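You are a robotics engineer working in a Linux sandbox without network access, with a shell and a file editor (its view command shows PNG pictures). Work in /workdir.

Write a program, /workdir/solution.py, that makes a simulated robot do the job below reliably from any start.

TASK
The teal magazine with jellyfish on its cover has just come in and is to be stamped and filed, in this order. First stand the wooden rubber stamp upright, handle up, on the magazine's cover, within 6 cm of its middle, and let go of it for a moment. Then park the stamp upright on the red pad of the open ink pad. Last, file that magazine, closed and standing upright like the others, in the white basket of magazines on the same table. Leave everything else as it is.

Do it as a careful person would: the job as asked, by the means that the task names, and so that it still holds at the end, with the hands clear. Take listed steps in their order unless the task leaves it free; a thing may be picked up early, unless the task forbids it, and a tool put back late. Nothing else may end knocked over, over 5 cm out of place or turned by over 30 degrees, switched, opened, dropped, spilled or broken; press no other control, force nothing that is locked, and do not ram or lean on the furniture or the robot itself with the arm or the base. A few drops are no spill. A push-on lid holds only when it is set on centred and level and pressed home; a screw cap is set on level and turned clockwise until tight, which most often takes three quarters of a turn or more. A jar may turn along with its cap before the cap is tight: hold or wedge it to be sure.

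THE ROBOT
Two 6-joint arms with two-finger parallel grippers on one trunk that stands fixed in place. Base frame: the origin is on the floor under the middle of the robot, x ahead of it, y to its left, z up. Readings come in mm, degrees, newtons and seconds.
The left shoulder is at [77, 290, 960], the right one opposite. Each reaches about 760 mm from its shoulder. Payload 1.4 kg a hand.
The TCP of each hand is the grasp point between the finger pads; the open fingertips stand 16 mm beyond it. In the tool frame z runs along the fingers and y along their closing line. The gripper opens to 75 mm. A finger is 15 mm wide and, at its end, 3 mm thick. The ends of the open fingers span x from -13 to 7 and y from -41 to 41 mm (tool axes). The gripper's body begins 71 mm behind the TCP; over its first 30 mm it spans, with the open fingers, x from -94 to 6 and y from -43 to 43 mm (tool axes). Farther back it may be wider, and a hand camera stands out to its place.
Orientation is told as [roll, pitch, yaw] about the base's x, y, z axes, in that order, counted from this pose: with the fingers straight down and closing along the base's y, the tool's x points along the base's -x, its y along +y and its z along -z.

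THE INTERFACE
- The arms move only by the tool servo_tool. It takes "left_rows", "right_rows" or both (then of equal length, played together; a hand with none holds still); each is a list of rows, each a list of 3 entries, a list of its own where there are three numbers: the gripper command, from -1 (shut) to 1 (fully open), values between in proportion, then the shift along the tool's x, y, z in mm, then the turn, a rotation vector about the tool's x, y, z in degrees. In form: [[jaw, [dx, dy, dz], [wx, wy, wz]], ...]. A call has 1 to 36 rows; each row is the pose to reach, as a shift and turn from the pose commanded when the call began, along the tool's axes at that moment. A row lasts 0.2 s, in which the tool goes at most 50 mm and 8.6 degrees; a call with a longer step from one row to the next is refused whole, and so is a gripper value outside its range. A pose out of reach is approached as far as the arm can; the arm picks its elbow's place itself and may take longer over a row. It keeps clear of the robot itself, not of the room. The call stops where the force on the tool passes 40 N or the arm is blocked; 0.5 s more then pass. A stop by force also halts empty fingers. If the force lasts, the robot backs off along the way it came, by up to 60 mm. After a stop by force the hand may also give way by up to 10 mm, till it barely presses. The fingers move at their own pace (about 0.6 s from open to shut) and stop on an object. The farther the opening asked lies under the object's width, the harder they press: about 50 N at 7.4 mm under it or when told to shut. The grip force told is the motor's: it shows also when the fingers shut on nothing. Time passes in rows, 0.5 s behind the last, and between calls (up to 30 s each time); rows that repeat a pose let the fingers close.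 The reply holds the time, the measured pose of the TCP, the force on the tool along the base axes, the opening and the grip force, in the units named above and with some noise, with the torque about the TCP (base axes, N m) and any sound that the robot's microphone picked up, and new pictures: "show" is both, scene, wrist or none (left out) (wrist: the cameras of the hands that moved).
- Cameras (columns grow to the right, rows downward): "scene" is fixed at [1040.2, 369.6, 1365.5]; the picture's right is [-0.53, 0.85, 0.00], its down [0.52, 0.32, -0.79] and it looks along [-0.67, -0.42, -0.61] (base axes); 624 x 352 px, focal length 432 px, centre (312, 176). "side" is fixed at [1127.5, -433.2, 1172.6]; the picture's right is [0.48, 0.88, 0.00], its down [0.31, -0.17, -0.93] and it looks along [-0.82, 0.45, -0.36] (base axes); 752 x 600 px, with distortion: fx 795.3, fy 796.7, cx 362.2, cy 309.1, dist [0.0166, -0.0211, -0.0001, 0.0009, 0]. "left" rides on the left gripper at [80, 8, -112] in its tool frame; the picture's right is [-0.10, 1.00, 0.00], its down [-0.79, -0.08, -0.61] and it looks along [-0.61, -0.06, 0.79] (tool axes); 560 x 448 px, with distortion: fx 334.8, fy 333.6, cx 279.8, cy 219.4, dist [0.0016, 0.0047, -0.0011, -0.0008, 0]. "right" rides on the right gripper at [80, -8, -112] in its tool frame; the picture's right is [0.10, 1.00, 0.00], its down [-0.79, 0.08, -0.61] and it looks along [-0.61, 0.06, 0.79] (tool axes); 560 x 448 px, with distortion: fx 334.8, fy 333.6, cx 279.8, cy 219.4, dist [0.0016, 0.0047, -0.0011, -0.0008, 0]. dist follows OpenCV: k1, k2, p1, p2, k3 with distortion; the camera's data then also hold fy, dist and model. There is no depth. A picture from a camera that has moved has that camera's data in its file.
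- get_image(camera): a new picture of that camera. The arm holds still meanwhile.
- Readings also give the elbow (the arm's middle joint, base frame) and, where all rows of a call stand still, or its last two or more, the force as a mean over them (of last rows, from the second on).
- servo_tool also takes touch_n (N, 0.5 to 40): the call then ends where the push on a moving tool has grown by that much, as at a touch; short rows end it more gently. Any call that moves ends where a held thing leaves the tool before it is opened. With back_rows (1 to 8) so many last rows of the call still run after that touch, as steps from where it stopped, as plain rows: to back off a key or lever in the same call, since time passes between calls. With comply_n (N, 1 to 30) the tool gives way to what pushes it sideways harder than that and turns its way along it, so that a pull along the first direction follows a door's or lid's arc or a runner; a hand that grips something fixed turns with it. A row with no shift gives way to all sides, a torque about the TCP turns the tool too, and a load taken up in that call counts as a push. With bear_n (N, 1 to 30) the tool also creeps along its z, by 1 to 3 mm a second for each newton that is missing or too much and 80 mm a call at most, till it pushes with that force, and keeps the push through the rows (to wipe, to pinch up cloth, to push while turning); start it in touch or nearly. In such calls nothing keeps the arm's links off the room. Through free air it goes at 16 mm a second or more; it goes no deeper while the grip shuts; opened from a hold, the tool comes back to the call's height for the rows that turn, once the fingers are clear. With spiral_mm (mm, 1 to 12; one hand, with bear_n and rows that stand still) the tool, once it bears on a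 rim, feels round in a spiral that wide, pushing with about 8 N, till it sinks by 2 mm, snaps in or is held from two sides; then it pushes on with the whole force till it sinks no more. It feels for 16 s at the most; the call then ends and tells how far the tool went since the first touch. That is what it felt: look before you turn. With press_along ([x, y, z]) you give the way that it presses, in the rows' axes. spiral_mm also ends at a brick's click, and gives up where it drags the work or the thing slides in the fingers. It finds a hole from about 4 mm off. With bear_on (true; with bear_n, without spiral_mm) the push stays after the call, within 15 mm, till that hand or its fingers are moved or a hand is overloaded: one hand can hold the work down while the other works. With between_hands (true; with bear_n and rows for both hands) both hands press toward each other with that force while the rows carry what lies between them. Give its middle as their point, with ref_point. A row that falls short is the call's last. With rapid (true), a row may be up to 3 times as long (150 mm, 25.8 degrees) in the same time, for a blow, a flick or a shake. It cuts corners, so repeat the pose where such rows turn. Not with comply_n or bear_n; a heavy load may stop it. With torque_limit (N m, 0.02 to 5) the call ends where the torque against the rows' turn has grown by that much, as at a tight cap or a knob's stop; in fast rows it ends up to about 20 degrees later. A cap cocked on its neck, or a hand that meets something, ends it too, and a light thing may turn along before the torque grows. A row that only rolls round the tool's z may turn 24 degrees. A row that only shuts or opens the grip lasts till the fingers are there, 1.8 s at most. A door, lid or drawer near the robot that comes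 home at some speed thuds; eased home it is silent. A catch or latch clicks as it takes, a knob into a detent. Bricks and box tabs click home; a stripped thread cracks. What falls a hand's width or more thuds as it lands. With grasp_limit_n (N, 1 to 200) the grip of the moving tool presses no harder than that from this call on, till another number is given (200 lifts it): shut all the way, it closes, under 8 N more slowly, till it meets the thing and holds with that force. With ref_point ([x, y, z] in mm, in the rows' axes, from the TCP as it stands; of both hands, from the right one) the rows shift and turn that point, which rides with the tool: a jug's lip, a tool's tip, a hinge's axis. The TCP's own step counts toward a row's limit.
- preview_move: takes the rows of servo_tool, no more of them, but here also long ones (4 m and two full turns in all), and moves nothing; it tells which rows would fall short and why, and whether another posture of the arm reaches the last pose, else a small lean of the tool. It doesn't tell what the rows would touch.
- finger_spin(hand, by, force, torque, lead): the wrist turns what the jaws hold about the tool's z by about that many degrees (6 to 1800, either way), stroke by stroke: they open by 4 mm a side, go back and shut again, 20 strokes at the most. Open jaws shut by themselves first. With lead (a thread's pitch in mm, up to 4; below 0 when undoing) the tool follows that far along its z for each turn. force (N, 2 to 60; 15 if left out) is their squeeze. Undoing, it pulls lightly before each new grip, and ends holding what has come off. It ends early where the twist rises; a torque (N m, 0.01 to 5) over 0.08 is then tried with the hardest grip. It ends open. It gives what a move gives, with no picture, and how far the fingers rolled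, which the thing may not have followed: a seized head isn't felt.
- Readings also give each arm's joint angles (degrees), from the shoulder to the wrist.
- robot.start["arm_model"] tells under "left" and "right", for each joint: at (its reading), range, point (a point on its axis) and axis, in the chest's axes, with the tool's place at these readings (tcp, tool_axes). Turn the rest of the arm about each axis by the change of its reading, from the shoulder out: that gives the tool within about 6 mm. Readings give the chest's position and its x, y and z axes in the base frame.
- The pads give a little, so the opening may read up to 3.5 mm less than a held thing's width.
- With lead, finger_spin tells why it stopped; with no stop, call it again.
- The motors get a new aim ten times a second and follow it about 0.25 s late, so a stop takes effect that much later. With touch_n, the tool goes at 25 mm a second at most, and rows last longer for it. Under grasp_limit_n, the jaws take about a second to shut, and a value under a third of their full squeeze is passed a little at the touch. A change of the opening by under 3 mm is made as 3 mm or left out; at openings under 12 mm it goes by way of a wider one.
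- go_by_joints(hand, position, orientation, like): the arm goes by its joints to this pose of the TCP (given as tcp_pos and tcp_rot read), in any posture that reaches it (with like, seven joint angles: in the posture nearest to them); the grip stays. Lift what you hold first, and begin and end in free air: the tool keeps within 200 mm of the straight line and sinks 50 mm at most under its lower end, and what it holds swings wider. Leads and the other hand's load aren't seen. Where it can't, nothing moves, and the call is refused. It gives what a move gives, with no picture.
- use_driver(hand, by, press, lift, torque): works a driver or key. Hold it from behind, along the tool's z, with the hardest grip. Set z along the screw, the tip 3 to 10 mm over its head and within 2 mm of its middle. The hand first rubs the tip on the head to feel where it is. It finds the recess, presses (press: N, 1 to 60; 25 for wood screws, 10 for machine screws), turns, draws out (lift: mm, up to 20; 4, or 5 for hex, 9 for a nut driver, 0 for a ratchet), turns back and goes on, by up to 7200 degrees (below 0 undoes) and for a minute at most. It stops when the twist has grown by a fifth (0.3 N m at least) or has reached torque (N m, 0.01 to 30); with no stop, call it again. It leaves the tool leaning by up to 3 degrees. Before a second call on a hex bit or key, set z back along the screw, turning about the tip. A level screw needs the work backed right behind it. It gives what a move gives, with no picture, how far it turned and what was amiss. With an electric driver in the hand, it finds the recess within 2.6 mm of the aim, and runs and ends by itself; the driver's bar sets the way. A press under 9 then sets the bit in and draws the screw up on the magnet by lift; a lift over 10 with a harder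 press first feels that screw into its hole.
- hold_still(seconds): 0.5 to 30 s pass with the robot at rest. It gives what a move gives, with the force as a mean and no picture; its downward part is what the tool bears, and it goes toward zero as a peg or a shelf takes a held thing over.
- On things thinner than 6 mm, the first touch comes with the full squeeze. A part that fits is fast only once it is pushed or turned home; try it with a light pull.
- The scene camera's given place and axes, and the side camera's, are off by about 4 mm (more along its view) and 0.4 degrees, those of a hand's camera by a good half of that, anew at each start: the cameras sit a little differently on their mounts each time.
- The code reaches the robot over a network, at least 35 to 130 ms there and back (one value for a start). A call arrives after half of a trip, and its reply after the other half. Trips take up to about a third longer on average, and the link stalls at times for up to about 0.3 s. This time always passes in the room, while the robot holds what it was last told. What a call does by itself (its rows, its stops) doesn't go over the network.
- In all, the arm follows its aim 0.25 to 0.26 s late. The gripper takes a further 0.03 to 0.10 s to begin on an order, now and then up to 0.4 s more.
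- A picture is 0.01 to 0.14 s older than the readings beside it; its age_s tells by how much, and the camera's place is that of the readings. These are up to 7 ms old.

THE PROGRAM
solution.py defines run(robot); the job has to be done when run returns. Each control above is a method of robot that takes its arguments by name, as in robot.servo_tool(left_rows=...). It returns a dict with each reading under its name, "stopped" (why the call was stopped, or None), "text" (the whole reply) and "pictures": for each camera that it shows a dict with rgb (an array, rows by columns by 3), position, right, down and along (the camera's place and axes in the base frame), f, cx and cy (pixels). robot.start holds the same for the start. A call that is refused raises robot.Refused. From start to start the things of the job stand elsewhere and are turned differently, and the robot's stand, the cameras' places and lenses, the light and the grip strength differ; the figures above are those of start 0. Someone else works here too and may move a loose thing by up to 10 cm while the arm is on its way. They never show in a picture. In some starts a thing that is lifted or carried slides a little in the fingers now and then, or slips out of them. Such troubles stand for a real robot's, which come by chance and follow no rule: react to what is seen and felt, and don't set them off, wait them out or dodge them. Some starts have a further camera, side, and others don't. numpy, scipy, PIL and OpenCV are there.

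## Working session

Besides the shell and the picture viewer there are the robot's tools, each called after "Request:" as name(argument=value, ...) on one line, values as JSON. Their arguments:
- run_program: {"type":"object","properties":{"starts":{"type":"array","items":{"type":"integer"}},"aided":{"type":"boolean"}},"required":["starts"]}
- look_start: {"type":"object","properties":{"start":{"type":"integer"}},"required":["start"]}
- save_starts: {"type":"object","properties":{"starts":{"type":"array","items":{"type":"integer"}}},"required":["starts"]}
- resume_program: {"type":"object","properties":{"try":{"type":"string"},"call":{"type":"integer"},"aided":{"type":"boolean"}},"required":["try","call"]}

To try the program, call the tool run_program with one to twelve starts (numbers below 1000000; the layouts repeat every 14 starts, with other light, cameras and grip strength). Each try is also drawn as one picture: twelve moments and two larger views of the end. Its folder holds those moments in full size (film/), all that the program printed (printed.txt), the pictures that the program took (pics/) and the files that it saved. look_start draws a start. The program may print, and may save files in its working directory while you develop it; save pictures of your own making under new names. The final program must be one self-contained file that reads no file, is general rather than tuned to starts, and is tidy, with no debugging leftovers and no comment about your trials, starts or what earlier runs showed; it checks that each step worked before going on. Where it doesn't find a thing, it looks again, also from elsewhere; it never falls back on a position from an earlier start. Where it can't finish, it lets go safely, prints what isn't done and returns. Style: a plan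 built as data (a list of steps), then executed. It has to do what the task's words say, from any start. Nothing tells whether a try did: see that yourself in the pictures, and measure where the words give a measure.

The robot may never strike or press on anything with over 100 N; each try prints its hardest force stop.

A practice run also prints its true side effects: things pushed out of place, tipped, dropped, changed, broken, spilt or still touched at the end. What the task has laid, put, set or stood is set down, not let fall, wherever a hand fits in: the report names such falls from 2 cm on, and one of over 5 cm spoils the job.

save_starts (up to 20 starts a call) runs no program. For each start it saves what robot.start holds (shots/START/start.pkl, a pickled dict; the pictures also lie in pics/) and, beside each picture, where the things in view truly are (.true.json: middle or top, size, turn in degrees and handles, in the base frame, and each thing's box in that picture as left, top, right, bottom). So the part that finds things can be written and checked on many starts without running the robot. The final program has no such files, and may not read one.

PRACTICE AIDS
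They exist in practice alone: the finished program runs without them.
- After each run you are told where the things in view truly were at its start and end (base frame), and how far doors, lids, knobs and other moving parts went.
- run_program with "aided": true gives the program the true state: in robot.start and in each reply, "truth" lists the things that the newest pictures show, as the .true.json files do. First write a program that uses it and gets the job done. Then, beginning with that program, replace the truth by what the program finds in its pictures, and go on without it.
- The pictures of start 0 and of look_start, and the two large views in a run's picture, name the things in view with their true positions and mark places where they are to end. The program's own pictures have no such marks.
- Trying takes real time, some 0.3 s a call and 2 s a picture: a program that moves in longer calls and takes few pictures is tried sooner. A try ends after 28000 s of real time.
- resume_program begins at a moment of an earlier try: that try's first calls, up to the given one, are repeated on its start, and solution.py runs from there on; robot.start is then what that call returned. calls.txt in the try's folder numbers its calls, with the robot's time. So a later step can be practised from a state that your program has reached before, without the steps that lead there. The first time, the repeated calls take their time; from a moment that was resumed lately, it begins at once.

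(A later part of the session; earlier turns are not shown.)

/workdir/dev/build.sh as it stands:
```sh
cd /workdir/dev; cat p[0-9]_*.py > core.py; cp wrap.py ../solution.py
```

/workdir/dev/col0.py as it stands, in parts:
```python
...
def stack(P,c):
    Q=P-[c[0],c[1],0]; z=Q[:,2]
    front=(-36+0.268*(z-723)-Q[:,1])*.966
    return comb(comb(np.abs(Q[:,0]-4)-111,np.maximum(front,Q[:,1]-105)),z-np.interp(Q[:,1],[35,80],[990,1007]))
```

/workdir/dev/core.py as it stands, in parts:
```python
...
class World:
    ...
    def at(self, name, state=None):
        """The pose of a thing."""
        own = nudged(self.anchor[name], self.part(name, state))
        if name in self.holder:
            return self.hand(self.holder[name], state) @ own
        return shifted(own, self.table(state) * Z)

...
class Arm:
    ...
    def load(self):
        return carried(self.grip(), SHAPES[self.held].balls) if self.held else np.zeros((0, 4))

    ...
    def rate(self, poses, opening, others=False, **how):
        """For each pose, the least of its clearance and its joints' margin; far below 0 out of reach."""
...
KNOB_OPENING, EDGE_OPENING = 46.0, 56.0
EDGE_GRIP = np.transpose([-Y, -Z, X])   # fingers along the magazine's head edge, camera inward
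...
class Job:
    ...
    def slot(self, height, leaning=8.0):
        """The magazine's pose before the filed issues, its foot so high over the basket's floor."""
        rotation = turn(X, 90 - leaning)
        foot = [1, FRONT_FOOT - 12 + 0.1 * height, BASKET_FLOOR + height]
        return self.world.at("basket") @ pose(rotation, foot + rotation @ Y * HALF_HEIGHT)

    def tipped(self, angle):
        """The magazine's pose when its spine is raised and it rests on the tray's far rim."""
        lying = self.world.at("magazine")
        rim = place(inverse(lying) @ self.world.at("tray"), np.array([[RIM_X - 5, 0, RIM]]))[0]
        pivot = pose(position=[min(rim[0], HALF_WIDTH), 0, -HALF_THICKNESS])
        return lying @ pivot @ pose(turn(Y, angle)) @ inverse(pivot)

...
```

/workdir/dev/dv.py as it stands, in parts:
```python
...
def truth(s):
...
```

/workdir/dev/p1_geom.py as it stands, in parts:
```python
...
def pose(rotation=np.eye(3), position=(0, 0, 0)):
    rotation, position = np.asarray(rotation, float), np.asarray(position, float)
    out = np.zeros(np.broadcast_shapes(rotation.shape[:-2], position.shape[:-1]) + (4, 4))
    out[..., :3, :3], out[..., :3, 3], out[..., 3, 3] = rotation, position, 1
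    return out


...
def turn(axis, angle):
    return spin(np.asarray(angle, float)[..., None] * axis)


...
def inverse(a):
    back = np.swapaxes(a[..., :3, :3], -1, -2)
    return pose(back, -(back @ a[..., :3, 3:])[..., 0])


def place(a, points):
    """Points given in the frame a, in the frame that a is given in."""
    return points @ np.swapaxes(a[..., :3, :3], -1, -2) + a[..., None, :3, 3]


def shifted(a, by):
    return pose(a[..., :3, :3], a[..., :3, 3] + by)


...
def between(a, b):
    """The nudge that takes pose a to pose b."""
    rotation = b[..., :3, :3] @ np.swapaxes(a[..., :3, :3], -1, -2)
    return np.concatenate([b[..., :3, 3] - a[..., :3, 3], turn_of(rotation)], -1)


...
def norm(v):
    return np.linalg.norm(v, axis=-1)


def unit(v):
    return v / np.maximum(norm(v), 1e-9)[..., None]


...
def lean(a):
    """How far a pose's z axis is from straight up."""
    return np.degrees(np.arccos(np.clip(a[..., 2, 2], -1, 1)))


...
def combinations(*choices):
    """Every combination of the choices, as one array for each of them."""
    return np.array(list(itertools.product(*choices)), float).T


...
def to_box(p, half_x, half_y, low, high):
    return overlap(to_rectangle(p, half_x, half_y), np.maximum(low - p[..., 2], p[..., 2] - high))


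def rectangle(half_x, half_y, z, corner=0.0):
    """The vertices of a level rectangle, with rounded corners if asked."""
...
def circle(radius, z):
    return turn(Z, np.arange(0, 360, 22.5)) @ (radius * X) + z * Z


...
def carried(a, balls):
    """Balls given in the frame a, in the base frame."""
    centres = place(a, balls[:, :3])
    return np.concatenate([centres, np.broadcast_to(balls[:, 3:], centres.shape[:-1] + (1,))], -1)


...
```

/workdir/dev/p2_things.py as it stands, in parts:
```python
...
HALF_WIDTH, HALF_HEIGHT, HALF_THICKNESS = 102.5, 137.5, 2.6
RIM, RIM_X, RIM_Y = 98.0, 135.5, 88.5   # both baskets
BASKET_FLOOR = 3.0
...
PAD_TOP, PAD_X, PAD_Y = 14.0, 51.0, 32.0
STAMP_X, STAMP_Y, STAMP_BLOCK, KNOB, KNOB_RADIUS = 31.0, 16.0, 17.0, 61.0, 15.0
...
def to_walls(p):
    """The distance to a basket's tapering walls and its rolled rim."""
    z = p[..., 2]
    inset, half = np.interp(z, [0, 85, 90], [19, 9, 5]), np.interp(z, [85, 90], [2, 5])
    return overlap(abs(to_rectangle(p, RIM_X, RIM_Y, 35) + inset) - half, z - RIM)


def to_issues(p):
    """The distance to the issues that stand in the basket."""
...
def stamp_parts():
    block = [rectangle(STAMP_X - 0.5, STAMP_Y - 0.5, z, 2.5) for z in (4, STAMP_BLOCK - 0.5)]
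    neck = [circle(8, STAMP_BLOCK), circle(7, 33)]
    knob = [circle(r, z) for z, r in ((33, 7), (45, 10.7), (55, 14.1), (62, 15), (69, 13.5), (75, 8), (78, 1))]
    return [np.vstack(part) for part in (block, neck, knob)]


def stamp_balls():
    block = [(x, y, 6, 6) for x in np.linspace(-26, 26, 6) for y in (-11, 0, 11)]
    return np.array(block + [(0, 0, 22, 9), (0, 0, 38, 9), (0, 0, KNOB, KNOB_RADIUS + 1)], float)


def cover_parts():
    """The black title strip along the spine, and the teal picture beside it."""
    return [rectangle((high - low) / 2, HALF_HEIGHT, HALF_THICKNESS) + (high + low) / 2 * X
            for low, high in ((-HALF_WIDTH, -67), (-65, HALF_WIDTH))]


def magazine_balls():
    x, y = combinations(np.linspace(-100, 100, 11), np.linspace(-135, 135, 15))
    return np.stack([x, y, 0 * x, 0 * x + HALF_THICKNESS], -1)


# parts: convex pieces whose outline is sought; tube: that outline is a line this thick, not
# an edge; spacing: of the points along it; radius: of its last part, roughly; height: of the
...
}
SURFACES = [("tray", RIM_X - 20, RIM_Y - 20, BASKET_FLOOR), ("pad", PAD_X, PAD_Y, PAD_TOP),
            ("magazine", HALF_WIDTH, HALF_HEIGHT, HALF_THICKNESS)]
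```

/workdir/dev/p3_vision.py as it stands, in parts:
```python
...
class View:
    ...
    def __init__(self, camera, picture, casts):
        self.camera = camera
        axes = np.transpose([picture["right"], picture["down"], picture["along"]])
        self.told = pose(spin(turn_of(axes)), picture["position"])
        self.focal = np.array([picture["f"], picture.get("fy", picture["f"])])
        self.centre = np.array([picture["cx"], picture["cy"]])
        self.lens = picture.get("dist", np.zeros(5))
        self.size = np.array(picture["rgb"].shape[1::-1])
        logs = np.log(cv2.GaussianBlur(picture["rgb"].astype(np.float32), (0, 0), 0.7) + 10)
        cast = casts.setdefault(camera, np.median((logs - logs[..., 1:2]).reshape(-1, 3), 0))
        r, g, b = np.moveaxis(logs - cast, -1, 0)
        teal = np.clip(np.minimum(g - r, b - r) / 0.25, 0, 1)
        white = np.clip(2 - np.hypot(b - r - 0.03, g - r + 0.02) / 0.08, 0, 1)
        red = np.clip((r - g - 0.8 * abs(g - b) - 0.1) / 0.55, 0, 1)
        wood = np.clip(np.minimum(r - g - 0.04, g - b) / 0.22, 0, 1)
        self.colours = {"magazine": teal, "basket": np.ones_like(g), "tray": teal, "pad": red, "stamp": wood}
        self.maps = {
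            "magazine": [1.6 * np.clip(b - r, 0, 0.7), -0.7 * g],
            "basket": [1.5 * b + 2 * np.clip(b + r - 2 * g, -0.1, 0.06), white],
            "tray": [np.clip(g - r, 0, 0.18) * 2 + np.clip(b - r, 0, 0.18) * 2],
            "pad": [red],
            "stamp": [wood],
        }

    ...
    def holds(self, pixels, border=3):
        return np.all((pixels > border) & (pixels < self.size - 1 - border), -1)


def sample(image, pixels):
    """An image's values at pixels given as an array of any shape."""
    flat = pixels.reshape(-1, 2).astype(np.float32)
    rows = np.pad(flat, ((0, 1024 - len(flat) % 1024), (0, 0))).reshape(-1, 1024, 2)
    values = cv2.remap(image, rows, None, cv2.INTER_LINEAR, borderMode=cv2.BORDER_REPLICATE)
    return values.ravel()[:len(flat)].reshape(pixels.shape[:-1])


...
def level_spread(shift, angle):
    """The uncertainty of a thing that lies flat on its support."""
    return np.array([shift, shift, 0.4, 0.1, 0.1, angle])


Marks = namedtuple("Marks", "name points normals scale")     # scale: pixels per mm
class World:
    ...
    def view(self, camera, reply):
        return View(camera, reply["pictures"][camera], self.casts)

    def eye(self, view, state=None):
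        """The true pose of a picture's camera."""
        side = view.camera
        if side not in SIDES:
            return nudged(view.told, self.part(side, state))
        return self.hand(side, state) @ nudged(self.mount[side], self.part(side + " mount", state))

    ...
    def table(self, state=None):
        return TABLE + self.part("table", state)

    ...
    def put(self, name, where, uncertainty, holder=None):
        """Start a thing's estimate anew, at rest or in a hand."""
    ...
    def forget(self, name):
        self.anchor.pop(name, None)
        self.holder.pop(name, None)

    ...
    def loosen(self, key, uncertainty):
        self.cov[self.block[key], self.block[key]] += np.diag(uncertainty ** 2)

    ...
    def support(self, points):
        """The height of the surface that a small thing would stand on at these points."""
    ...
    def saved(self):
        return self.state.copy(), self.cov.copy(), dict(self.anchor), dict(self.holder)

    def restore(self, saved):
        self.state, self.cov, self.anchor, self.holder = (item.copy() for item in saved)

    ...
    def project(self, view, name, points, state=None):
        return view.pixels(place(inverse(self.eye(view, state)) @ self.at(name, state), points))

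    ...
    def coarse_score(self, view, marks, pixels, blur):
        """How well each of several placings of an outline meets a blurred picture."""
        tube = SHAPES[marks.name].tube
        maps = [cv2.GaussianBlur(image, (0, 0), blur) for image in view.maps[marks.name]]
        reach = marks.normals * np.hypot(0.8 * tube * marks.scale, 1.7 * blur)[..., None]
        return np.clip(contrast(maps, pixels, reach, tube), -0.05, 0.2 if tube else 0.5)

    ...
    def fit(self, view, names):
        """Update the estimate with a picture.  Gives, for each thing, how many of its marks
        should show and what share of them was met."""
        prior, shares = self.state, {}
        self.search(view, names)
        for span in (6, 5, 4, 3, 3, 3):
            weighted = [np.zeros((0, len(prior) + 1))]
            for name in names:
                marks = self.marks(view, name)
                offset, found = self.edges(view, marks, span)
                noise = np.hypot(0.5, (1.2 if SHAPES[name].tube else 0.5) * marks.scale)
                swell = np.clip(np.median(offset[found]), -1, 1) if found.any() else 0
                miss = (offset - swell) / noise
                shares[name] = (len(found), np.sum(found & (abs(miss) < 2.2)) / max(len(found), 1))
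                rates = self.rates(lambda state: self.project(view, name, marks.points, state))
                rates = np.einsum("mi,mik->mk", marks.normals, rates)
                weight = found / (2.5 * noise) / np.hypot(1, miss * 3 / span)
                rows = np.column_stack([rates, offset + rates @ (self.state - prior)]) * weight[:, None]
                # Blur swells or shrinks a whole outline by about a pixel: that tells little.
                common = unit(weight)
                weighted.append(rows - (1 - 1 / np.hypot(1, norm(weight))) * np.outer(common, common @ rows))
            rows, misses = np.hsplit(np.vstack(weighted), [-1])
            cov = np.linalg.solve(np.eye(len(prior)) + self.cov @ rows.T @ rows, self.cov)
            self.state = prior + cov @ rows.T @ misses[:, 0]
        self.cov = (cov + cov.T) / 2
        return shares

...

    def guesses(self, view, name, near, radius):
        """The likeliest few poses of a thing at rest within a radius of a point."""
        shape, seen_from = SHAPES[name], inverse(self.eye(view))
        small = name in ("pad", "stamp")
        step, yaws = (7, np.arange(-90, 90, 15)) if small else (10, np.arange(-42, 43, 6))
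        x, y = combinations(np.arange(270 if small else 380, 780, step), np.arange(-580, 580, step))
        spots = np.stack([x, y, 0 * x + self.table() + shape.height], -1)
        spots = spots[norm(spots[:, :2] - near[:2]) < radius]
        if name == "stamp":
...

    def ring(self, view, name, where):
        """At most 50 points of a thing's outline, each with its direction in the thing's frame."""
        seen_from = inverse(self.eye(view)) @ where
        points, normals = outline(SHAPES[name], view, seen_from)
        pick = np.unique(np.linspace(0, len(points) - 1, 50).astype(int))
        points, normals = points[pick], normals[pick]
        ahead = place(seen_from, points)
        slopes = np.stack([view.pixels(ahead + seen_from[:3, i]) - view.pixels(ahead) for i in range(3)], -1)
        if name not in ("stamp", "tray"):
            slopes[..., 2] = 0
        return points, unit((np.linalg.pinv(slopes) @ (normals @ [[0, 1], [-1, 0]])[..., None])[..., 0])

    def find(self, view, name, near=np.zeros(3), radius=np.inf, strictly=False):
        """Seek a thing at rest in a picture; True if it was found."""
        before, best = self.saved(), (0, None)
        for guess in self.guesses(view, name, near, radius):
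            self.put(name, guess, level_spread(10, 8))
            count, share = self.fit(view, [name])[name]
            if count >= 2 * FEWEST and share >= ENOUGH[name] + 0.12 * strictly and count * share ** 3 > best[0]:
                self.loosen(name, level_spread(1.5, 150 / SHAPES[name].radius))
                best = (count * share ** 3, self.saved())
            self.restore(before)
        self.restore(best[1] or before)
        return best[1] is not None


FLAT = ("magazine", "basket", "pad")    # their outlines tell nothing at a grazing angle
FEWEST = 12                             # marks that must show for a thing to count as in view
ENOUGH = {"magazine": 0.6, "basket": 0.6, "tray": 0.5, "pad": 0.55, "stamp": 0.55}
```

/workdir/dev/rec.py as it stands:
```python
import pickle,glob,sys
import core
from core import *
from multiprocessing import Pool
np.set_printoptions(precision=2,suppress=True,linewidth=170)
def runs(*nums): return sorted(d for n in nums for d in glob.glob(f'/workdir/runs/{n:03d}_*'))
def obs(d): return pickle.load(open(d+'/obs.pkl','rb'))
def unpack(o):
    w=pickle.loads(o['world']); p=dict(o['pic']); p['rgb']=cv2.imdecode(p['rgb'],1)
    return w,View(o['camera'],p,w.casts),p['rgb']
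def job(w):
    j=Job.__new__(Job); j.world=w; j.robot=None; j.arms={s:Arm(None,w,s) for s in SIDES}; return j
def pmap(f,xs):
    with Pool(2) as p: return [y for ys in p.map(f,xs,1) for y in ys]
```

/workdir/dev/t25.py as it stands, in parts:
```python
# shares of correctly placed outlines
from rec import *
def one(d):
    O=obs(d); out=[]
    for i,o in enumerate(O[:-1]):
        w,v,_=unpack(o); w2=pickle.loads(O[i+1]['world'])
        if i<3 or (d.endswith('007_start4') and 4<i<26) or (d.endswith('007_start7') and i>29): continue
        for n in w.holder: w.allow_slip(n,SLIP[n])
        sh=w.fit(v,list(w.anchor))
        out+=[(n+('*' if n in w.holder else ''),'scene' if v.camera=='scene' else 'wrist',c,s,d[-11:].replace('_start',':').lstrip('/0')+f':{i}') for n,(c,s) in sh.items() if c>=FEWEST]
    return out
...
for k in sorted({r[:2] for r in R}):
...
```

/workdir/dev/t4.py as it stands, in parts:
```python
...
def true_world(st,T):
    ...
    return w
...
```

View /workdir/view/a.png

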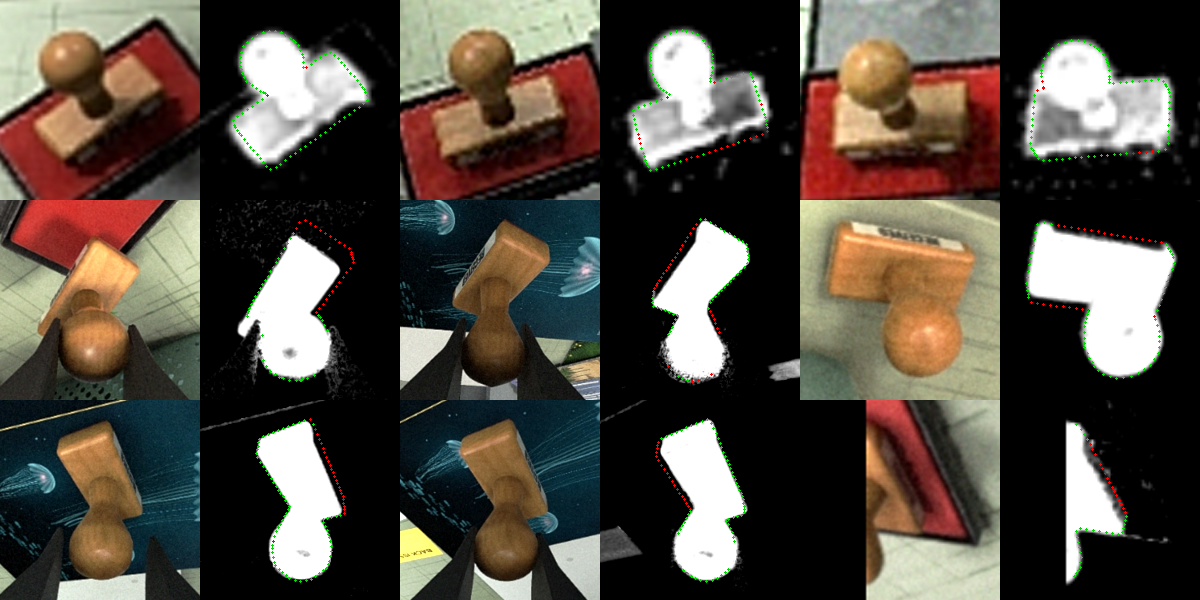

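```bash
cd /workdir/dev; python3 - <<'E'
p=open('p2_things.py').read()
a=p.index('# parts: convex pieces'); b=p.index('SURFACES =')
p=p[:a]+'''def stamp_rests():
    """Upright, fallen on a long side and fallen on a short side, with the knob over the origin."""
    fallen = [pose(rotation, height * Z - rotation @ (KNOB * Z) * [1, 1, 0])
              for rotation, height in ((turn(X, 91), STAMP_Y), (turn(Y, 109), 34.8))]
    return [(pose(), range(-90, 90, 15))] + [(rest, range(0, 360, 15)) for rest in fallen]


# parts: convex pieces whose outline is sought; tube: that outline is a line this thick, not an
# edge; spacing: of the points along it; radius: of its last part, roughly; rests: its poses on a
# surface, each with the turns to try; solid: the distance to it; balls: its shape when carried.
Shape = namedtuple("Shape", "parts tube spacing radius rests solid balls")
SQUARELY = range(-42, 43, 6)
SHAPES = {
    "magazine": Shape(cover_parts(), 0, 8, 130, [(pose(position=(RIM + HALF_THICKNESS) * Z), SQUARELY)],
                      to_magazine, magazine_balls()),
    "basket": Shape([rectangle(RIM_X - 5, RIM_Y - 5, RIM - 5, 30)], 10, 10, 130, [(pose(), SQUARELY)],
                    lambda p: np.minimum(to_walls(p), to_issues(p)), None),
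    "tray": Shape([np.vstack([rectangle(RIM_X - inset, RIM_Y - inset, z, 35 - inset)
                              for inset, z in ((18, 1), (1.5, 89.5), (0, 93), (1.5, 96.5), (5, RIM))])],
                  0, 10, 130, [(pose(), SQUARELY)], to_walls, None),
    "pad": Shape([rectangle(PAD_X, PAD_Y, PAD_TOP, 3)], 0, 5, 45, [(pose(), range(-90, 90, 15))],
                 lambda p: to_box(p, PAD_X + 4, PAD_Y + 4, 0, PAD_TOP + 2), None),
    "stamp": Shape(stamp_parts(), 0, 3, 15, stamp_rests(), to_stamp, stamp_balls()),
}
'''+p[b:]
p=p.replace('''SURFACES = [("tray", RIM_X - 20, RIM_Y - 20, BASKET_FLOOR), ("pad", PAD_X, PAD_Y, PAD_TOP),
            ("magazine", HALF_WIDTH, HALF_HEIGHT, HALF_THICKNESS)]''','''SURFACES = [("tray", RIM_X - 20, RIM_Y - 20, BASKET_FLOOR), ("pad", PAD_X, PAD_Y, PAD_TOP),
            ("magazine", HALF_WIDTH, HALF_HEIGHT, HALF_THICKNESS)]
# How far a held thing may slide and turn about the TCP in one move, along the tool's axes.
SLIP = {"stamp": np.array([2, 0.3, 2, 1.5, 12, 1.5]), "magazine": np.array([4, 0.3, 4, 1, 8, 1])}''')
open('p2_things.py','w').write(p)

p=open('p3_vision.py').read()
p=p.replace('''"magazine": [1.6 * np.clip(b - r, 0, 0.7), -0.7 * g],''','''"magazine": [1.6 * np.clip(b - r, 0, 0.7), -0.7 * g, 0.35 * g],''')
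a=p.index('    def guesses('); b=p.index('    def ring(')
p=p[:a]+'''    def guesses(self, view, name, rest, yaws, near, radius):
        """The likeliest few poses of a thing that rests in one way within a radius of a point."""
        shape, seen_from = SHAPES[name], inverse(self.eye(view))
        step = 7 if shape.radius < 60 else 10
        x, y = combinations(np.arange(250 + shape.radius, 780, step), np.arange(-580, 580, step))
        spots = np.stack([x, y, 0 * x + self.table()], -1)
        spots = spots[norm(spots[:, :2] - near[:2]) < radius]
        if name == "stamp":
            spots[:, 2] = self.support(spots)
        middle = place(rest, shape.parts[-1]).mean(0)
        inside = place(seen_from, spots[:, None] + middle + circle(0.5 * shape.radius, 0))
        pixels = view.pixels(inside)
        shown = view.holds(pixels) & (inside[..., 2] > 60)
        colour = np.sum(sample(view.colours[name], pixels) * shown, 1) / np.maximum(shown.sum(1), 1)
        spots, scored = spots[colour > 0.3], []
        for yaw in yaws if len(spots) else []:
            poses = pose(turn(Z, yaw), spots) @ rest
            points, tangent = self.ring(view, name, poses[np.argmax(colour[colour > 0.3])])
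            ahead = place(seen_from @ poses, points)
            pixels = view.pixels(ahead)
            onward = view.pixels(place(seen_from @ poses, points + tangent))
            marks = Marks(name, points, unit((onward - pixels) @ [[0, -1], [1, 0]]),
                          view.focal[0] / np.maximum(ahead[..., 2], 60))
            blur = max(1, 0.3 * step * np.median(marks.scale))
            score = self.coarse_score(view, marks, pixels, blur) * view.holds(pixels)
            if name == "tray" and "magazine" in self.anchor:
                lid = self.project(view, "magazine", rectangle(HALF_WIDTH + 8, HALF_HEIGHT + 8, 0))
                score *= sample(cv2.fillConvexPoly(np.ones(view.size[::-1]), lid.astype(np.int32), 0), pixels)
            if name == "basket":
                score *= points[:, 1] < 45      # the issues hide the rest of the rim
            score = score.mean(1)
            scored += [(score[i], poses[i]) for i in np.argsort(-score)[:40]]
        out = []
        for _, guess in sorted(scored, key=lambda pair: -pair[0]):
            if len(out) < 7 and all(norm(between(guess, other)) > 20 + 0.4 * shape.radius for other in out):
                out.append(guess)
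        return out

'''+p[b:]
a=p.index('    def find('); b=p.index('FLAT = ')
p=p[:a]+'''    def find(self, view, name, near=np.zeros(3), radius=np.inf, strictly=False):
        """Seek a thing at rest in a picture; True if it was found."""
        before, best, outcome = self.saved(), 0, None
        for rest, yaws in SHAPES[name].rests:
            for guess in self.guesses(view, name, rest, yaws, near, radius):
                self.put(name, guess, level_spread(10, 8))
                count, share = self.fit(view, [name])[name]
                merit = share - 3 / max(count, 1) - 0.1 * strictly - 0.1 * (lean(rest) > 0)
                if count >= 2 * FEWEST and merit > max(best, ENOUGH[name]):
                    self.loosen(name, level_spread(1.5, 150 / SHAPES[name].radius))
                    best, outcome = merit, self.saved()
                self.restore(before)
            if best > 0.85:
                break
        self.restore(outcome or before)
        return outcome is not None


'''+p[b:]
p=p.replace("np.sum(found & (abs(miss) < 2.2))","np.sum(found & (abs(miss) < np.maximum(2.2, 1.7 / noise)))")
p=p.replace('''ENOUGH = {"magazine": 0.6, "basket": 0.6, "tray": 0.5, "pad": 0.55, "stamp": 0.55}''','''ENOUGH = {"magazine": 0.58, "basket": 0.6, "tray": 0.5, "pad": 0.65, "stamp": 0.55}''')
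open('p3_vision.py','w').write(p)
p=open('p5_job.py').read()
import re
p=re.sub(r'\nSLIP = .*','',p)
open('p5_job.py','w').write(p)
E
sh build.sh; export OPENBLAS_NUM_THREADS=1; time python3 t25.py 7 8
```

```text
('basket', 'scene') 110 [0.76 0.82 0.86] 8:19:23=23/0.65 8:15:23=27/0.70 7:6:23=49/0.76 7:7:23=37/0.76
('basket', 'wrist') 126 [0.31 0.68 0.92] 8:18:8=14/0.14 8:18:6=12/0.17 8:10:6=15/0.27 8:10:8=17/0.35
('magazine', 'scene') 43 [0.7  0.71 0.76] 7:2:21=189/0.69 7:2:22=189/0.70 8:17:27=189/0.70 8:15:22=185/0.71
('magazine', 'wrist') 223 [0.64 0.77 0.97] 8:17:16=23/0.35 8:15:5=38/0.53 7:9:5=30/0.63 7:8:3=22/0.64
('magazine*', 'scene') 67 [0.64 0.67 0.79] 8:16:29=172/0.63 8:16:27=175/0.64 7:4:28=97/0.65 8:13:27=172/0.66
('magazine*', 'wrist') 50 [0.86 0.92 0.98] 8:17:39=123/0.85 7:2:24=174/0.86 8:21:26=171/0.88 8:17:37=174/0.90
('pad', 'scene') 110 [1. 1. 1.] 7:2:21=52/1.00 7:2:22=52/1.00 7:2:23=52/1.00 7:2:25=52/1.00
('pad', 'wrist') 102 [0.9  0.96 1.  ] 7:9:16=22/0.77 8:12:17=21/0.86 8:12:18=39/0.90 8:16:17=31/0.90
('stamp', 'scene') 110 [0.73 0.81 0.94] 8:10:31=97/0.70 8:10:26=97/0.71 8:10:33=97/0.72 8:10:28=97/0.74
('stamp', 'wrist') 171 [0.66 0.75 0.9 ] 7:6:4=88/0.60 8:11:20=43/0.60 8:17:4=89/0.63 8:16:14=96/0.66
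('stamp*', 'wrist') 102 [0.71 0.74 0.9 ] 8:17:15=82/0.63 7:7:16=95/0.69 8:19:10=89/0.71 8:17:9=83/0.71
('tray', 'scene') 110 [0.64 0.75 0.89] 7:2:23=23/0.61 7:8:22=51/0.63 7:2:21=47/0.64 7:8:21=50/0.64
('tray', 'wrist') 198 [0.29 0.58 0.84] 7:9:8=32/0.25 7:9:7=26/0.27 8:13:7=26/0.27 7:9:6=28/0.29
real	2m59.998s
user	5m37.136s
sys	0m1.154s
```

```bash
cd /workdir/dev; cat > t26.py <<'E'
from t4 import *
from rec import job
np.set_printoptions(precision=0,suppress=True,linewidth=170)
for s in (0,1,2,5,8):
    st=load(s); w=true_world(st,truth(s)); w.forget('stamp'); j=job(w); arm=j.arms['left']
    inward, inset, swing, pitch, bank, sink = combinations((20,30, 40, 50), (18, 24, 30), (0, -10, -20,-30), range(14, 39, 4), (-6,0, 6), (0, 5, 10))
    point = np.stack([inward - HALF_WIDTH, HALF_HEIGHT - inset, 0 * inward], -1)
    shut = pose(turn(Z, swing) @ EDGE_GRIP, point)
    opened = pose(turn(X, bank) @ turn(Y, pitch) @ shut[:, :3, :3], point - sink[:, None] * Z)
    lying = w.at("magazine"); away = -(lying @ shut)[:, :3, 2]
    value = np.min([arm.rate(shifted(lying @ opened, by * away), EDGE_OPENING) for by in (0, 20, 45, 70)]+[arm.rate(j.tipped(pitch)@shut,24.,without=['magazine'])],0)
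    print('layout',s,lying[:2,3])
    for sw in (0,-10,-20,-30):
        i=np.argmax(np.where(swing==sw,np.minimum(value,12)-pitch/8-abs(bank)/4+inset/8,-99))
        tol=[r for r in range(0,45,3) if all(arm.rate((j.slot(h)@pose(turn(Z,r),point[i])@pose(shut[i,:3,:3]))[None],6.,without=['magazine'])[0]>3 for h in (0,125))]
        print('  ',sw,'value',value[i].round(),'inward inset pitch bank sink',np.array([a[i] for a in (inward,inset,pitch,bank,sink)]),'tolerates',max(tol,default=None))
E
export OPENBLAS_NUM_THREADS=1; python3 t26.py
```

```text
layout 0 [610. -60.]
   0 value 12.0 inward inset pitch bank sink [20. 30. 14.  0.  0.] tolerates 3
   -10 value 6.0 inward inset pitch bank sink [20. 30. 38.  6.  0.] tolerates 15
   -20 value -11.0 inward inset pitch bank sink [20. 30. 18.  0.  0.] tolerates 24
   -30 value -10.0 inward inset pitch bank sink [40. 24. 30.  0.  0.] tolerates 36
layout 1 [560. -60.]
   0 value 12.0 inward inset pitch bank sink [20. 30. 22.  0.  5.] tolerates 3
   -10 value 6.0 inward inset pitch bank sink [20. 30. 38.  6.  0.] tolerates 12
   -20 value -10.0 inward inset pitch bank sink [30. 24. 26.  0.  5.] tolerates 24
   -30 value -10.0 inward inset pitch bank sink [40. 24. 30.  0.  0.] tolerates 33
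layout 2 [ 560. -110.]
   0 value 12.0 inward inset pitch bank sink [40. 30. 18.  0.  5.] tolerates 3
   -10 value 2.0 inward inset pitch bank sink [20. 30. 18.  0.  0.] tolerates 12
   -20 value -11.0 inward inset pitch bank sink [20. 30. 18.  0.  0.] tolerates 24
   -30 value -10.0 inward inset pitch bank sink [50. 24. 30.  0.  0.] tolerates 33
layout 5 [610. -10.]
   0 value 12.0 inward inset pitch bank sink [20. 30. 18.  0.  0.] tolerates 3
   -10 value 6.0 inward inset pitch bank sink [20. 30. 38.  6.  0.] tolerates 12
   -20 value -10.0 inward inset pitch bank sink [50. 24. 18.  0.  0.] tolerates 24
   -30 value -10.0 inward inset pitch bank sink [50. 24. 30.  0.  0.] tolerates 36
layout 8 [560. -10.]
   0 value 12.0 inward inset pitch bank sink [20. 30. 22.  0.  0.] tolerates 0
   -10 value 6.0 inward inset pitch bank sink [20. 30. 38.  6.  0.] tolerates 9
   -20 value -10.0 inward inset pitch bank sink [30. 24. 26.  0.  5.] tolerates 24
   -30 value -10.0 inward inset pitch bank sink [40. 24. 30.  0.  0.] tolerates 33
```

```bash
cd /workdir/dev && wc -l p*.py wrap.py && cat p1_geom.py p2_things.py
```

```text
  234 p1_geom.py
   95 p2_things.py
  454 p3_vision.py
  189 p4_motion.py
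  366 p5_job.py
   15 peek.py
   71 wrap.py
 1424 total
"""Stamp the jellyfish magazine, park the stamp on the ink pad, file the magazine.

One estimate holds the poses of the things and the errors of the cameras and of
the arms' joints; each picture refines it by fitting the things' outlines.
Grasps and paths are chosen by their clearance in that estimate.  The job is
the list PLAN at the end of the file.  Lengths are in mm, angles in degrees.
"""
import functools
import itertools
from collections import namedtuple

import cv2
import numpy as np
from scipy.spatial import cKDTree
from scipy.spatial.transform import Rotation

X, Y, Z = np.eye(3)
DOWN = np.diag([-1.0, 1.0, -1.0])       # the tool's axes at orientation [0, 0, 0]
SIDES = ("left", "right")


class Trouble(Exception):
    """A step can't go on the way it began."""


# ---------------------------------------------------------------- geometry
# Poses are 4 x 4 matrices; the helpers also take stacks of them.

def pose(rotation=np.eye(3), position=(0, 0, 0)):
    rotation, position = np.asarray(rotation, float), np.asarray(position, float)
    out = np.zeros(np.broadcast_shapes(rotation.shape[:-2], position.shape[:-1]) + (4, 4))
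    out[..., :3, :3], out[..., :3, 3], out[..., 3, 3] = rotation, position, 1
    return out


def spin(vector):
    """The rotation matrix of a rotation vector."""
    vector = np.asarray(vector, float)
    flat = Rotation.from_rotvec(vector.reshape(-1, 3), degrees=True).as_matrix()
    return flat.reshape(vector.shape + (3,))


def turn(axis, angle):
    return spin(np.asarray(angle, float)[..., None] * axis)


def turn_of(rotation):
    """The rotation vector of a rotation matrix."""
    flat = Rotation.from_matrix(rotation.reshape(-1, 3, 3)).as_rotvec(degrees=True)
    return flat.reshape(rotation.shape[:-1])


def inverse(a):
    back = np.swapaxes(a[..., :3, :3], -1, -2)
    return pose(back, -(back @ a[..., :3, 3:])[..., 0])


def place(a, points):
    """Points given in the frame a, in the frame that a is given in."""
    return points @ np.swapaxes(a[..., :3, :3], -1, -2) + a[..., None, :3, 3]


def shifted(a, by):
    return pose(a[..., :3, :3], a[..., :3, 3] + by)


def nudged(a, by):
    """The pose shifted by by[:3] and turned about its own origin by by[3:]."""
    return pose(spin(by[..., 3:]) @ a[..., :3, :3], a[..., :3, 3] + by[..., :3])


def between(a, b):
    """The nudge that takes pose a to pose b."""
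    rotation = b[..., :3, :3] @ np.swapaxes(a[..., :3, :3], -1, -2)
    return np.concatenate([b[..., :3, 3] - a[..., :3, 3], turn_of(rotation)], -1)


def apart(a, b):
    """How far two poses are from each other, a degree counting as 3 mm."""
    return norm(between(a, b) * [1, 1, 1, 3, 3, 3])


def norm(v):
    return np.linalg.norm(v, axis=-1)


def unit(v):
    return v / np.maximum(norm(v), 1e-9)[..., None]


def heading(v):
    return np.degrees(np.arctan2(v[..., 1], v[..., 0]))


def lean(a):
    """How far a pose's z axis is from straight up."""
    return np.degrees(np.arccos(np.clip(a[..., 2, 2], -1, 1)))


def wrapped(angle, period=360.0):
    return (angle + period / 2) % period - period / 2


def pairs(items):
    return zip(items[:-1], items[1:])


def combinations(*choices):
    """Every combination of the choices, as one array for each of them."""
    return np.array(list(itertools.product(*choices)), float).T


def overlap(a, b):
    """The signed distance to where two shapes at right angles to each other overlap."""
    return np.hypot(np.maximum(a, 0), np.maximum(b, 0)) + np.minimum(np.maximum(a, b), 0)


def to_rectangle(p, half_x, half_y, corner=0.0):
    return overlap(abs(p[..., 0]) - half_x + corner, abs(p[..., 1]) - half_y + corner) - corner


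def to_box(p, half_x, half_y, low, high):
    return overlap(to_rectangle(p, half_x, half_y), np.maximum(low - p[..., 2], p[..., 2] - high))


def rectangle(half_x, half_y, z, corner=0.0):
    """The vertices of a level rectangle, with rounded corners if asked."""
    steps = np.linspace(0, 90, 5) if corner else [45]
    return np.array([[sx * (half_x - corner), sy * (half_y - corner), z]
                     + corner * turn(Z, 90 * k + step) @ X
                     for k, (sx, sy) in enumerate([(1, 1), (-1, 1), (-1, -1), (1, -1)])
                     for step in steps])


def circle(radius, z):
    return turn(Z, np.arange(0, 360, 22.5)) @ (radius * X) + z * Z


# ---------------------------------------------------------------- the robot's build

FULL_OPENING = 75.0
WRIST = np.array([-44.0, 0.0, -166.0])  # where the last two axes meet, in the tool frame


@functools.lru_cache(maxsize=64)
def hand_balls(opening):
    """Balls (x, y, z, radius) that fill the fingers, the body and the camera, in the tool frame."""
    balls, z = [], 13.5
    while z > -62:
        radius = np.interp(-z, [-13.5, 0, 60], [2.5, 3.3, 11.5])
        low = np.interp(-z, [-16, 0, 20, 40, 54], [-10, -19, -37, -62, -94]) + radius
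        high = np.interp(-z, [-16, 65], [4.5, 8]) - radius
        for x in np.linspace(low, high, 2 + int((high - low) / (1.5 * radius))):
            balls += [(x, side * (opening / 2 + radius), z, radius) for side in (1, -1)]
        z -= 1.5 * radius
    balls += [(x, y, -78, 11) for x in np.linspace(-84, -3, 6) for y in np.linspace(-33, 33, 5)]
    balls += [(x, y, -66, 7) for x in (-87, 0) for y in np.linspace(-35, 35, 8)]
    balls += [(-44, 0, z, 31) for z in range(-100, -200, -18)] + [(-82, 0, -95, 14)]
    balls += [(x, 0, -122, 7) for x in range(-10, 80, 12)] + [(88, 0, -123, 22)]
    return np.array(balls, float)


def carried(a, balls):
    """Balls given in the frame a, in the base frame."""
    centres = place(a, balls[:, :3])
    return np.concatenate([centres, np.broadcast_to(balls[:, 3:], centres.shape[:-1] + (1,))], -1)


class Linkage:
    """One arm's kinematics.  q is its six joint angles, or a stack of them."""

    def __init__(self, start, side):
        model = start["arm_model"][side]
        self.used = [i for i, axis in enumerate(model["axis"]) if any(axis)]
        chest = pose(np.transpose(start["chest axes"]), start["chest position"])
        self.rest = np.array(model["at"])[self.used]
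        self.low, self.high = np.array(model["range"])[self.used].T
        self.points = place(chest, np.array(model["point"])[self.used])
        self.axes = unit(np.array(model["axis"])[self.used] @ chest[:3, :3].T)
        self.tool = chest @ pose(spin(turn_of(np.transpose(model["tool_axes"]))), model["tcp"])

    def chain(self, q):
        """The tool's pose, and a point on each joint's axis with the axis' direction."""
        frame, points, axes = pose(position=np.zeros(q.shape[:-1] + (3,))), [], []
        for i, (point, axis) in enumerate(zip(self.points, self.axes)):
            points.append(frame[..., :3, :3] @ point + frame[..., :3, 3])
            axes.append(frame[..., :3, :3] @ axis)
            rotation = turn(axis, q[..., i] - self.rest[i])
            frame = frame @ pose(rotation, point - rotation @ point)
        return frame @ self.tool, np.stack(points, -2), np.stack(axes, -2)

    def forward(self, q):
        return self.chain(q)[0]

    def solve(self, target, seed=None):
        """Joint angles for the target poses, and whether they reach them."""
        if seed is None:
            wrist = place(target, WRIST[None])[..., 0, :]
            swing = heading(wrist - self.points[0]) - heading(self.points[3] - self.points[0])
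            seed = np.zeros(target.shape[:-2] + (6,)) + [0, 25, 105, 10, 90, 0]
            seed[..., 0] = self.rest[0] + wrapped(swing) * self.axes[0, 2]
        q = np.broadcast_to(seed, target.shape[:-2] + (6,))
        weight = np.array([1, 1, 1, 3.5, 3.5, 3.5])
        for _ in range(30):
            tool, points, axes = self.chain(q)
            error = between(tool, target) * weight
            if np.all(norm(error) < 0.05):
                break
            swings = np.radians(np.cross(axes, tool[..., None, :3, 3] - points))
            rates = np.concatenate([swings, axes], -1) * weight
            step = np.linalg.solve(rates @ np.swapaxes(rates, -1, -2) + 0.02 * np.eye(6),
                                   rates @ error[..., None])[..., 0]
            step /= np.maximum(1, abs(step).max(-1, keepdims=True) / 20)
            q = np.clip(q + step, self.low, self.high)
        return q, norm(error) < 0.5

    def margin(self, q):
        """How far the joints are from their limits, the elbow from being stretched."""
        room = np.minimum(q - self.low, self.high - q) - [0, 0, 0, 0, 10, 0]
        return np.minimum(room.min(-1), (q[..., 2] - 20) / 2)

    def balls(self, q):
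        """Balls that fill the wrist and the forearm (the first 12), then the upper arm."""
        tool, points, axes = self.chain(q)
        shoulder, elbow, pitch = (points[..., i, :] for i in (1, 2, 3))
        wrist = place(tool, WRIST[None])[..., 0, :]
        out = unit(points[..., 4, :] - wrist)
        parts = [(wrist + out * d, 34) for d in (40, 62)] + [((pitch + wrist) / 2 + out * 45, 25)]
        parts += [(pitch + axes[..., 3, :] * d, 36) for d in (-15, 15)]
        parts += [(pitch + (elbow - pitch) * t, 33) for t in np.linspace(0.15, 1, 7)]
        parts += [(elbow + (shoulder - elbow) * t, 42) for t in np.linspace(0.15, 1, 7)]
        return np.stack([np.concatenate([p, np.full(p.shape[:-1] + (1,), r)], -1)
                         for p, r in parts], -2)


# ---------------------------------------------------------------- the things
# The magazine's frame: origin in its middle, spine at -x, head at +y, cover at +z.
# The others' origins are in the middle of their feet; the basket's issues lean toward its +y.

TABLE = 720.0                           # the first guess of the table's height
HALF_WIDTH, HALF_HEIGHT, HALF_THICKNESS = 102.5, 137.5, 2.6
RIM, RIM_X, RIM_Y = 98.0, 135.5, 88.5   # both baskets
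BASKET_FLOOR = 3.0
FRONT_FOOT, FRONT_LEAN = -37.0, 15.0    # the cover of the foremost filed issue
PAD_TOP, PAD_X, PAD_Y = 14.0, 51.0, 32.0
STAMP_X, STAMP_Y, STAMP_BLOCK, KNOB, KNOB_RADIUS = 31.0, 16.0, 17.0, 61.0, 15.0


def to_magazine(p):
    return to_box(p, HALF_WIDTH, HALF_HEIGHT, -HALF_THICKNESS, HALF_THICKNESS)


def to_walls(p):
    """The distance to a basket's tapering walls and its rolled rim."""
    z = p[..., 2]
    inset, half = np.interp(z, [0, 85, 90], [19, 9, 5]), np.interp(z, [85, 90], [2, 5])
    return overlap(abs(to_rectangle(p, RIM_X, RIM_Y, 35) + inset) - half, z - RIM)


def to_issues(p):
    """The distance to the issues that stand in the basket."""
    y, z = p[..., 1], p[..., 2]
    slope = np.radians(FRONT_LEAN)
    front = (FRONT_FOOT - y) * np.cos(slope) + (z - BASKET_FLOOR) * np.sin(slope)
    back = y - 66 - 0.14 * z
    return overlap(overlap(abs(p[..., 0] - 4) - 110, np.maximum(front, back)),
                   z - np.interp(y, [35, 80], [271, 287]))


def to_stamp(p):
    z = p[..., 2]
    radius = np.interp(z, [33, 55, 69, 78], [8, KNOB_RADIUS, KNOB_RADIUS, 8])
    handle = overlap(norm(p[..., :2]) - radius, abs(z - 39) - 39)
    return np.minimum(to_box(p, STAMP_X, STAMP_Y, 0, STAMP_BLOCK), handle)


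def stamp_parts():
    block = [rectangle(STAMP_X - 0.5, STAMP_Y - 0.5, z, 2.5) for z in (4, STAMP_BLOCK - 0.5)]
    neck = [circle(8, STAMP_BLOCK), circle(7, 33)]
    knob = [circle(r, z) for z, r in ((33, 7), (45, 10.7), (55, 14.1), (62, 15), (69, 13.5), (75, 8), (78, 1))]
    return [np.vstack(part) for part in (block, neck, knob)]


def stamp_balls():
    block = [(x, y, 6, 6) for x in np.linspace(-26, 26, 6) for y in (-11, 0, 11)]
    return np.array(block + [(0, 0, 22, 9), (0, 0, 38, 9), (0, 0, KNOB, KNOB_RADIUS + 1)], float)


def cover_parts():
    """The black title strip along the spine, and the teal picture beside it."""
    return [rectangle((high - low) / 2, HALF_HEIGHT, HALF_THICKNESS) + (high + low) / 2 * X
            for low, high in ((-HALF_WIDTH, -67), (-65, HALF_WIDTH))]


def magazine_balls():
    x, y = combinations(np.linspace(-100, 100, 11), np.linspace(-135, 135, 15))
    return np.stack([x, y, 0 * x, 0 * x + HALF_THICKNESS], -1)


def stamp_rests():
    """Upright, fallen on a long side and fallen on a short side, with the knob over the origin."""
    fallen = [pose(rotation, height * Z - rotation @ (KNOB * Z) * [1, 1, 0])
              for rotation, height in ((turn(X, 91), STAMP_Y), (turn(Y, 109), 34.8))]
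    return [(pose(), range(-90, 90, 15))] + [(rest, range(0, 360, 15)) for rest in fallen]


# parts: convex pieces whose outline is sought; tube: that outline is a line this thick, not an
# edge; spacing: of the points along it; radius: of its last part, roughly; rests: its poses on a
# surface, each with the turns to try; solid: the distance to it; balls: its shape when carried.
Shape = namedtuple("Shape", "parts tube spacing radius rests solid balls")
SQUARELY = range(-42, 43, 6)
SHAPES = {
    "magazine": Shape(cover_parts(), 0, 8, 130, [(pose(position=(RIM + HALF_THICKNESS) * Z), SQUARELY)],
                      to_magazine, magazine_balls()),
    "basket": Shape([rectangle(RIM_X - 5, RIM_Y - 5, RIM - 5, 30)], 10, 10, 130, [(pose(), SQUARELY)],
                    lambda p: np.minimum(to_walls(p), to_issues(p)), None),
    "tray": Shape([np.vstack([rectangle(RIM_X - inset, RIM_Y - inset, z, 35 - inset)
                              for inset, z in ((18, 1), (1.5, 89.5), (0, 93), (1.5, 96.5), (5, RIM))])],
                  0, 10, 130, [(pose(), SQUARELY)], to_walls, None),
    "pad": Shape([rectangle(PAD_X, PAD_Y, PAD_TOP, 3)], 0, 5, 45, [(pose(), range(-90, 90, 15))],
                 lambda p: to_box(p, PAD_X + 4, PAD_Y + 4, 0, PAD_TOP + 2), None),
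    "stamp": Shape(stamp_parts(), 0, 3, 15, stamp_rests(), to_stamp, stamp_balls()),
}
SURFACES = [("tray", RIM_X - 20, RIM_Y - 20, BASKET_FLOOR), ("pad", PAD_X, PAD_Y, PAD_TOP),
            ("magazine", HALF_WIDTH, HALF_HEIGHT, HALF_THICKNESS)]
# How far a held thing may slide and turn about the TCP in one move, along the tool's axes.
SLIP = {"stamp": np.array([2, 0.3, 2, 1.5, 12, 1.5]), "magazine": np.array([4, 0.3, 4, 1, 8, 1])}
```

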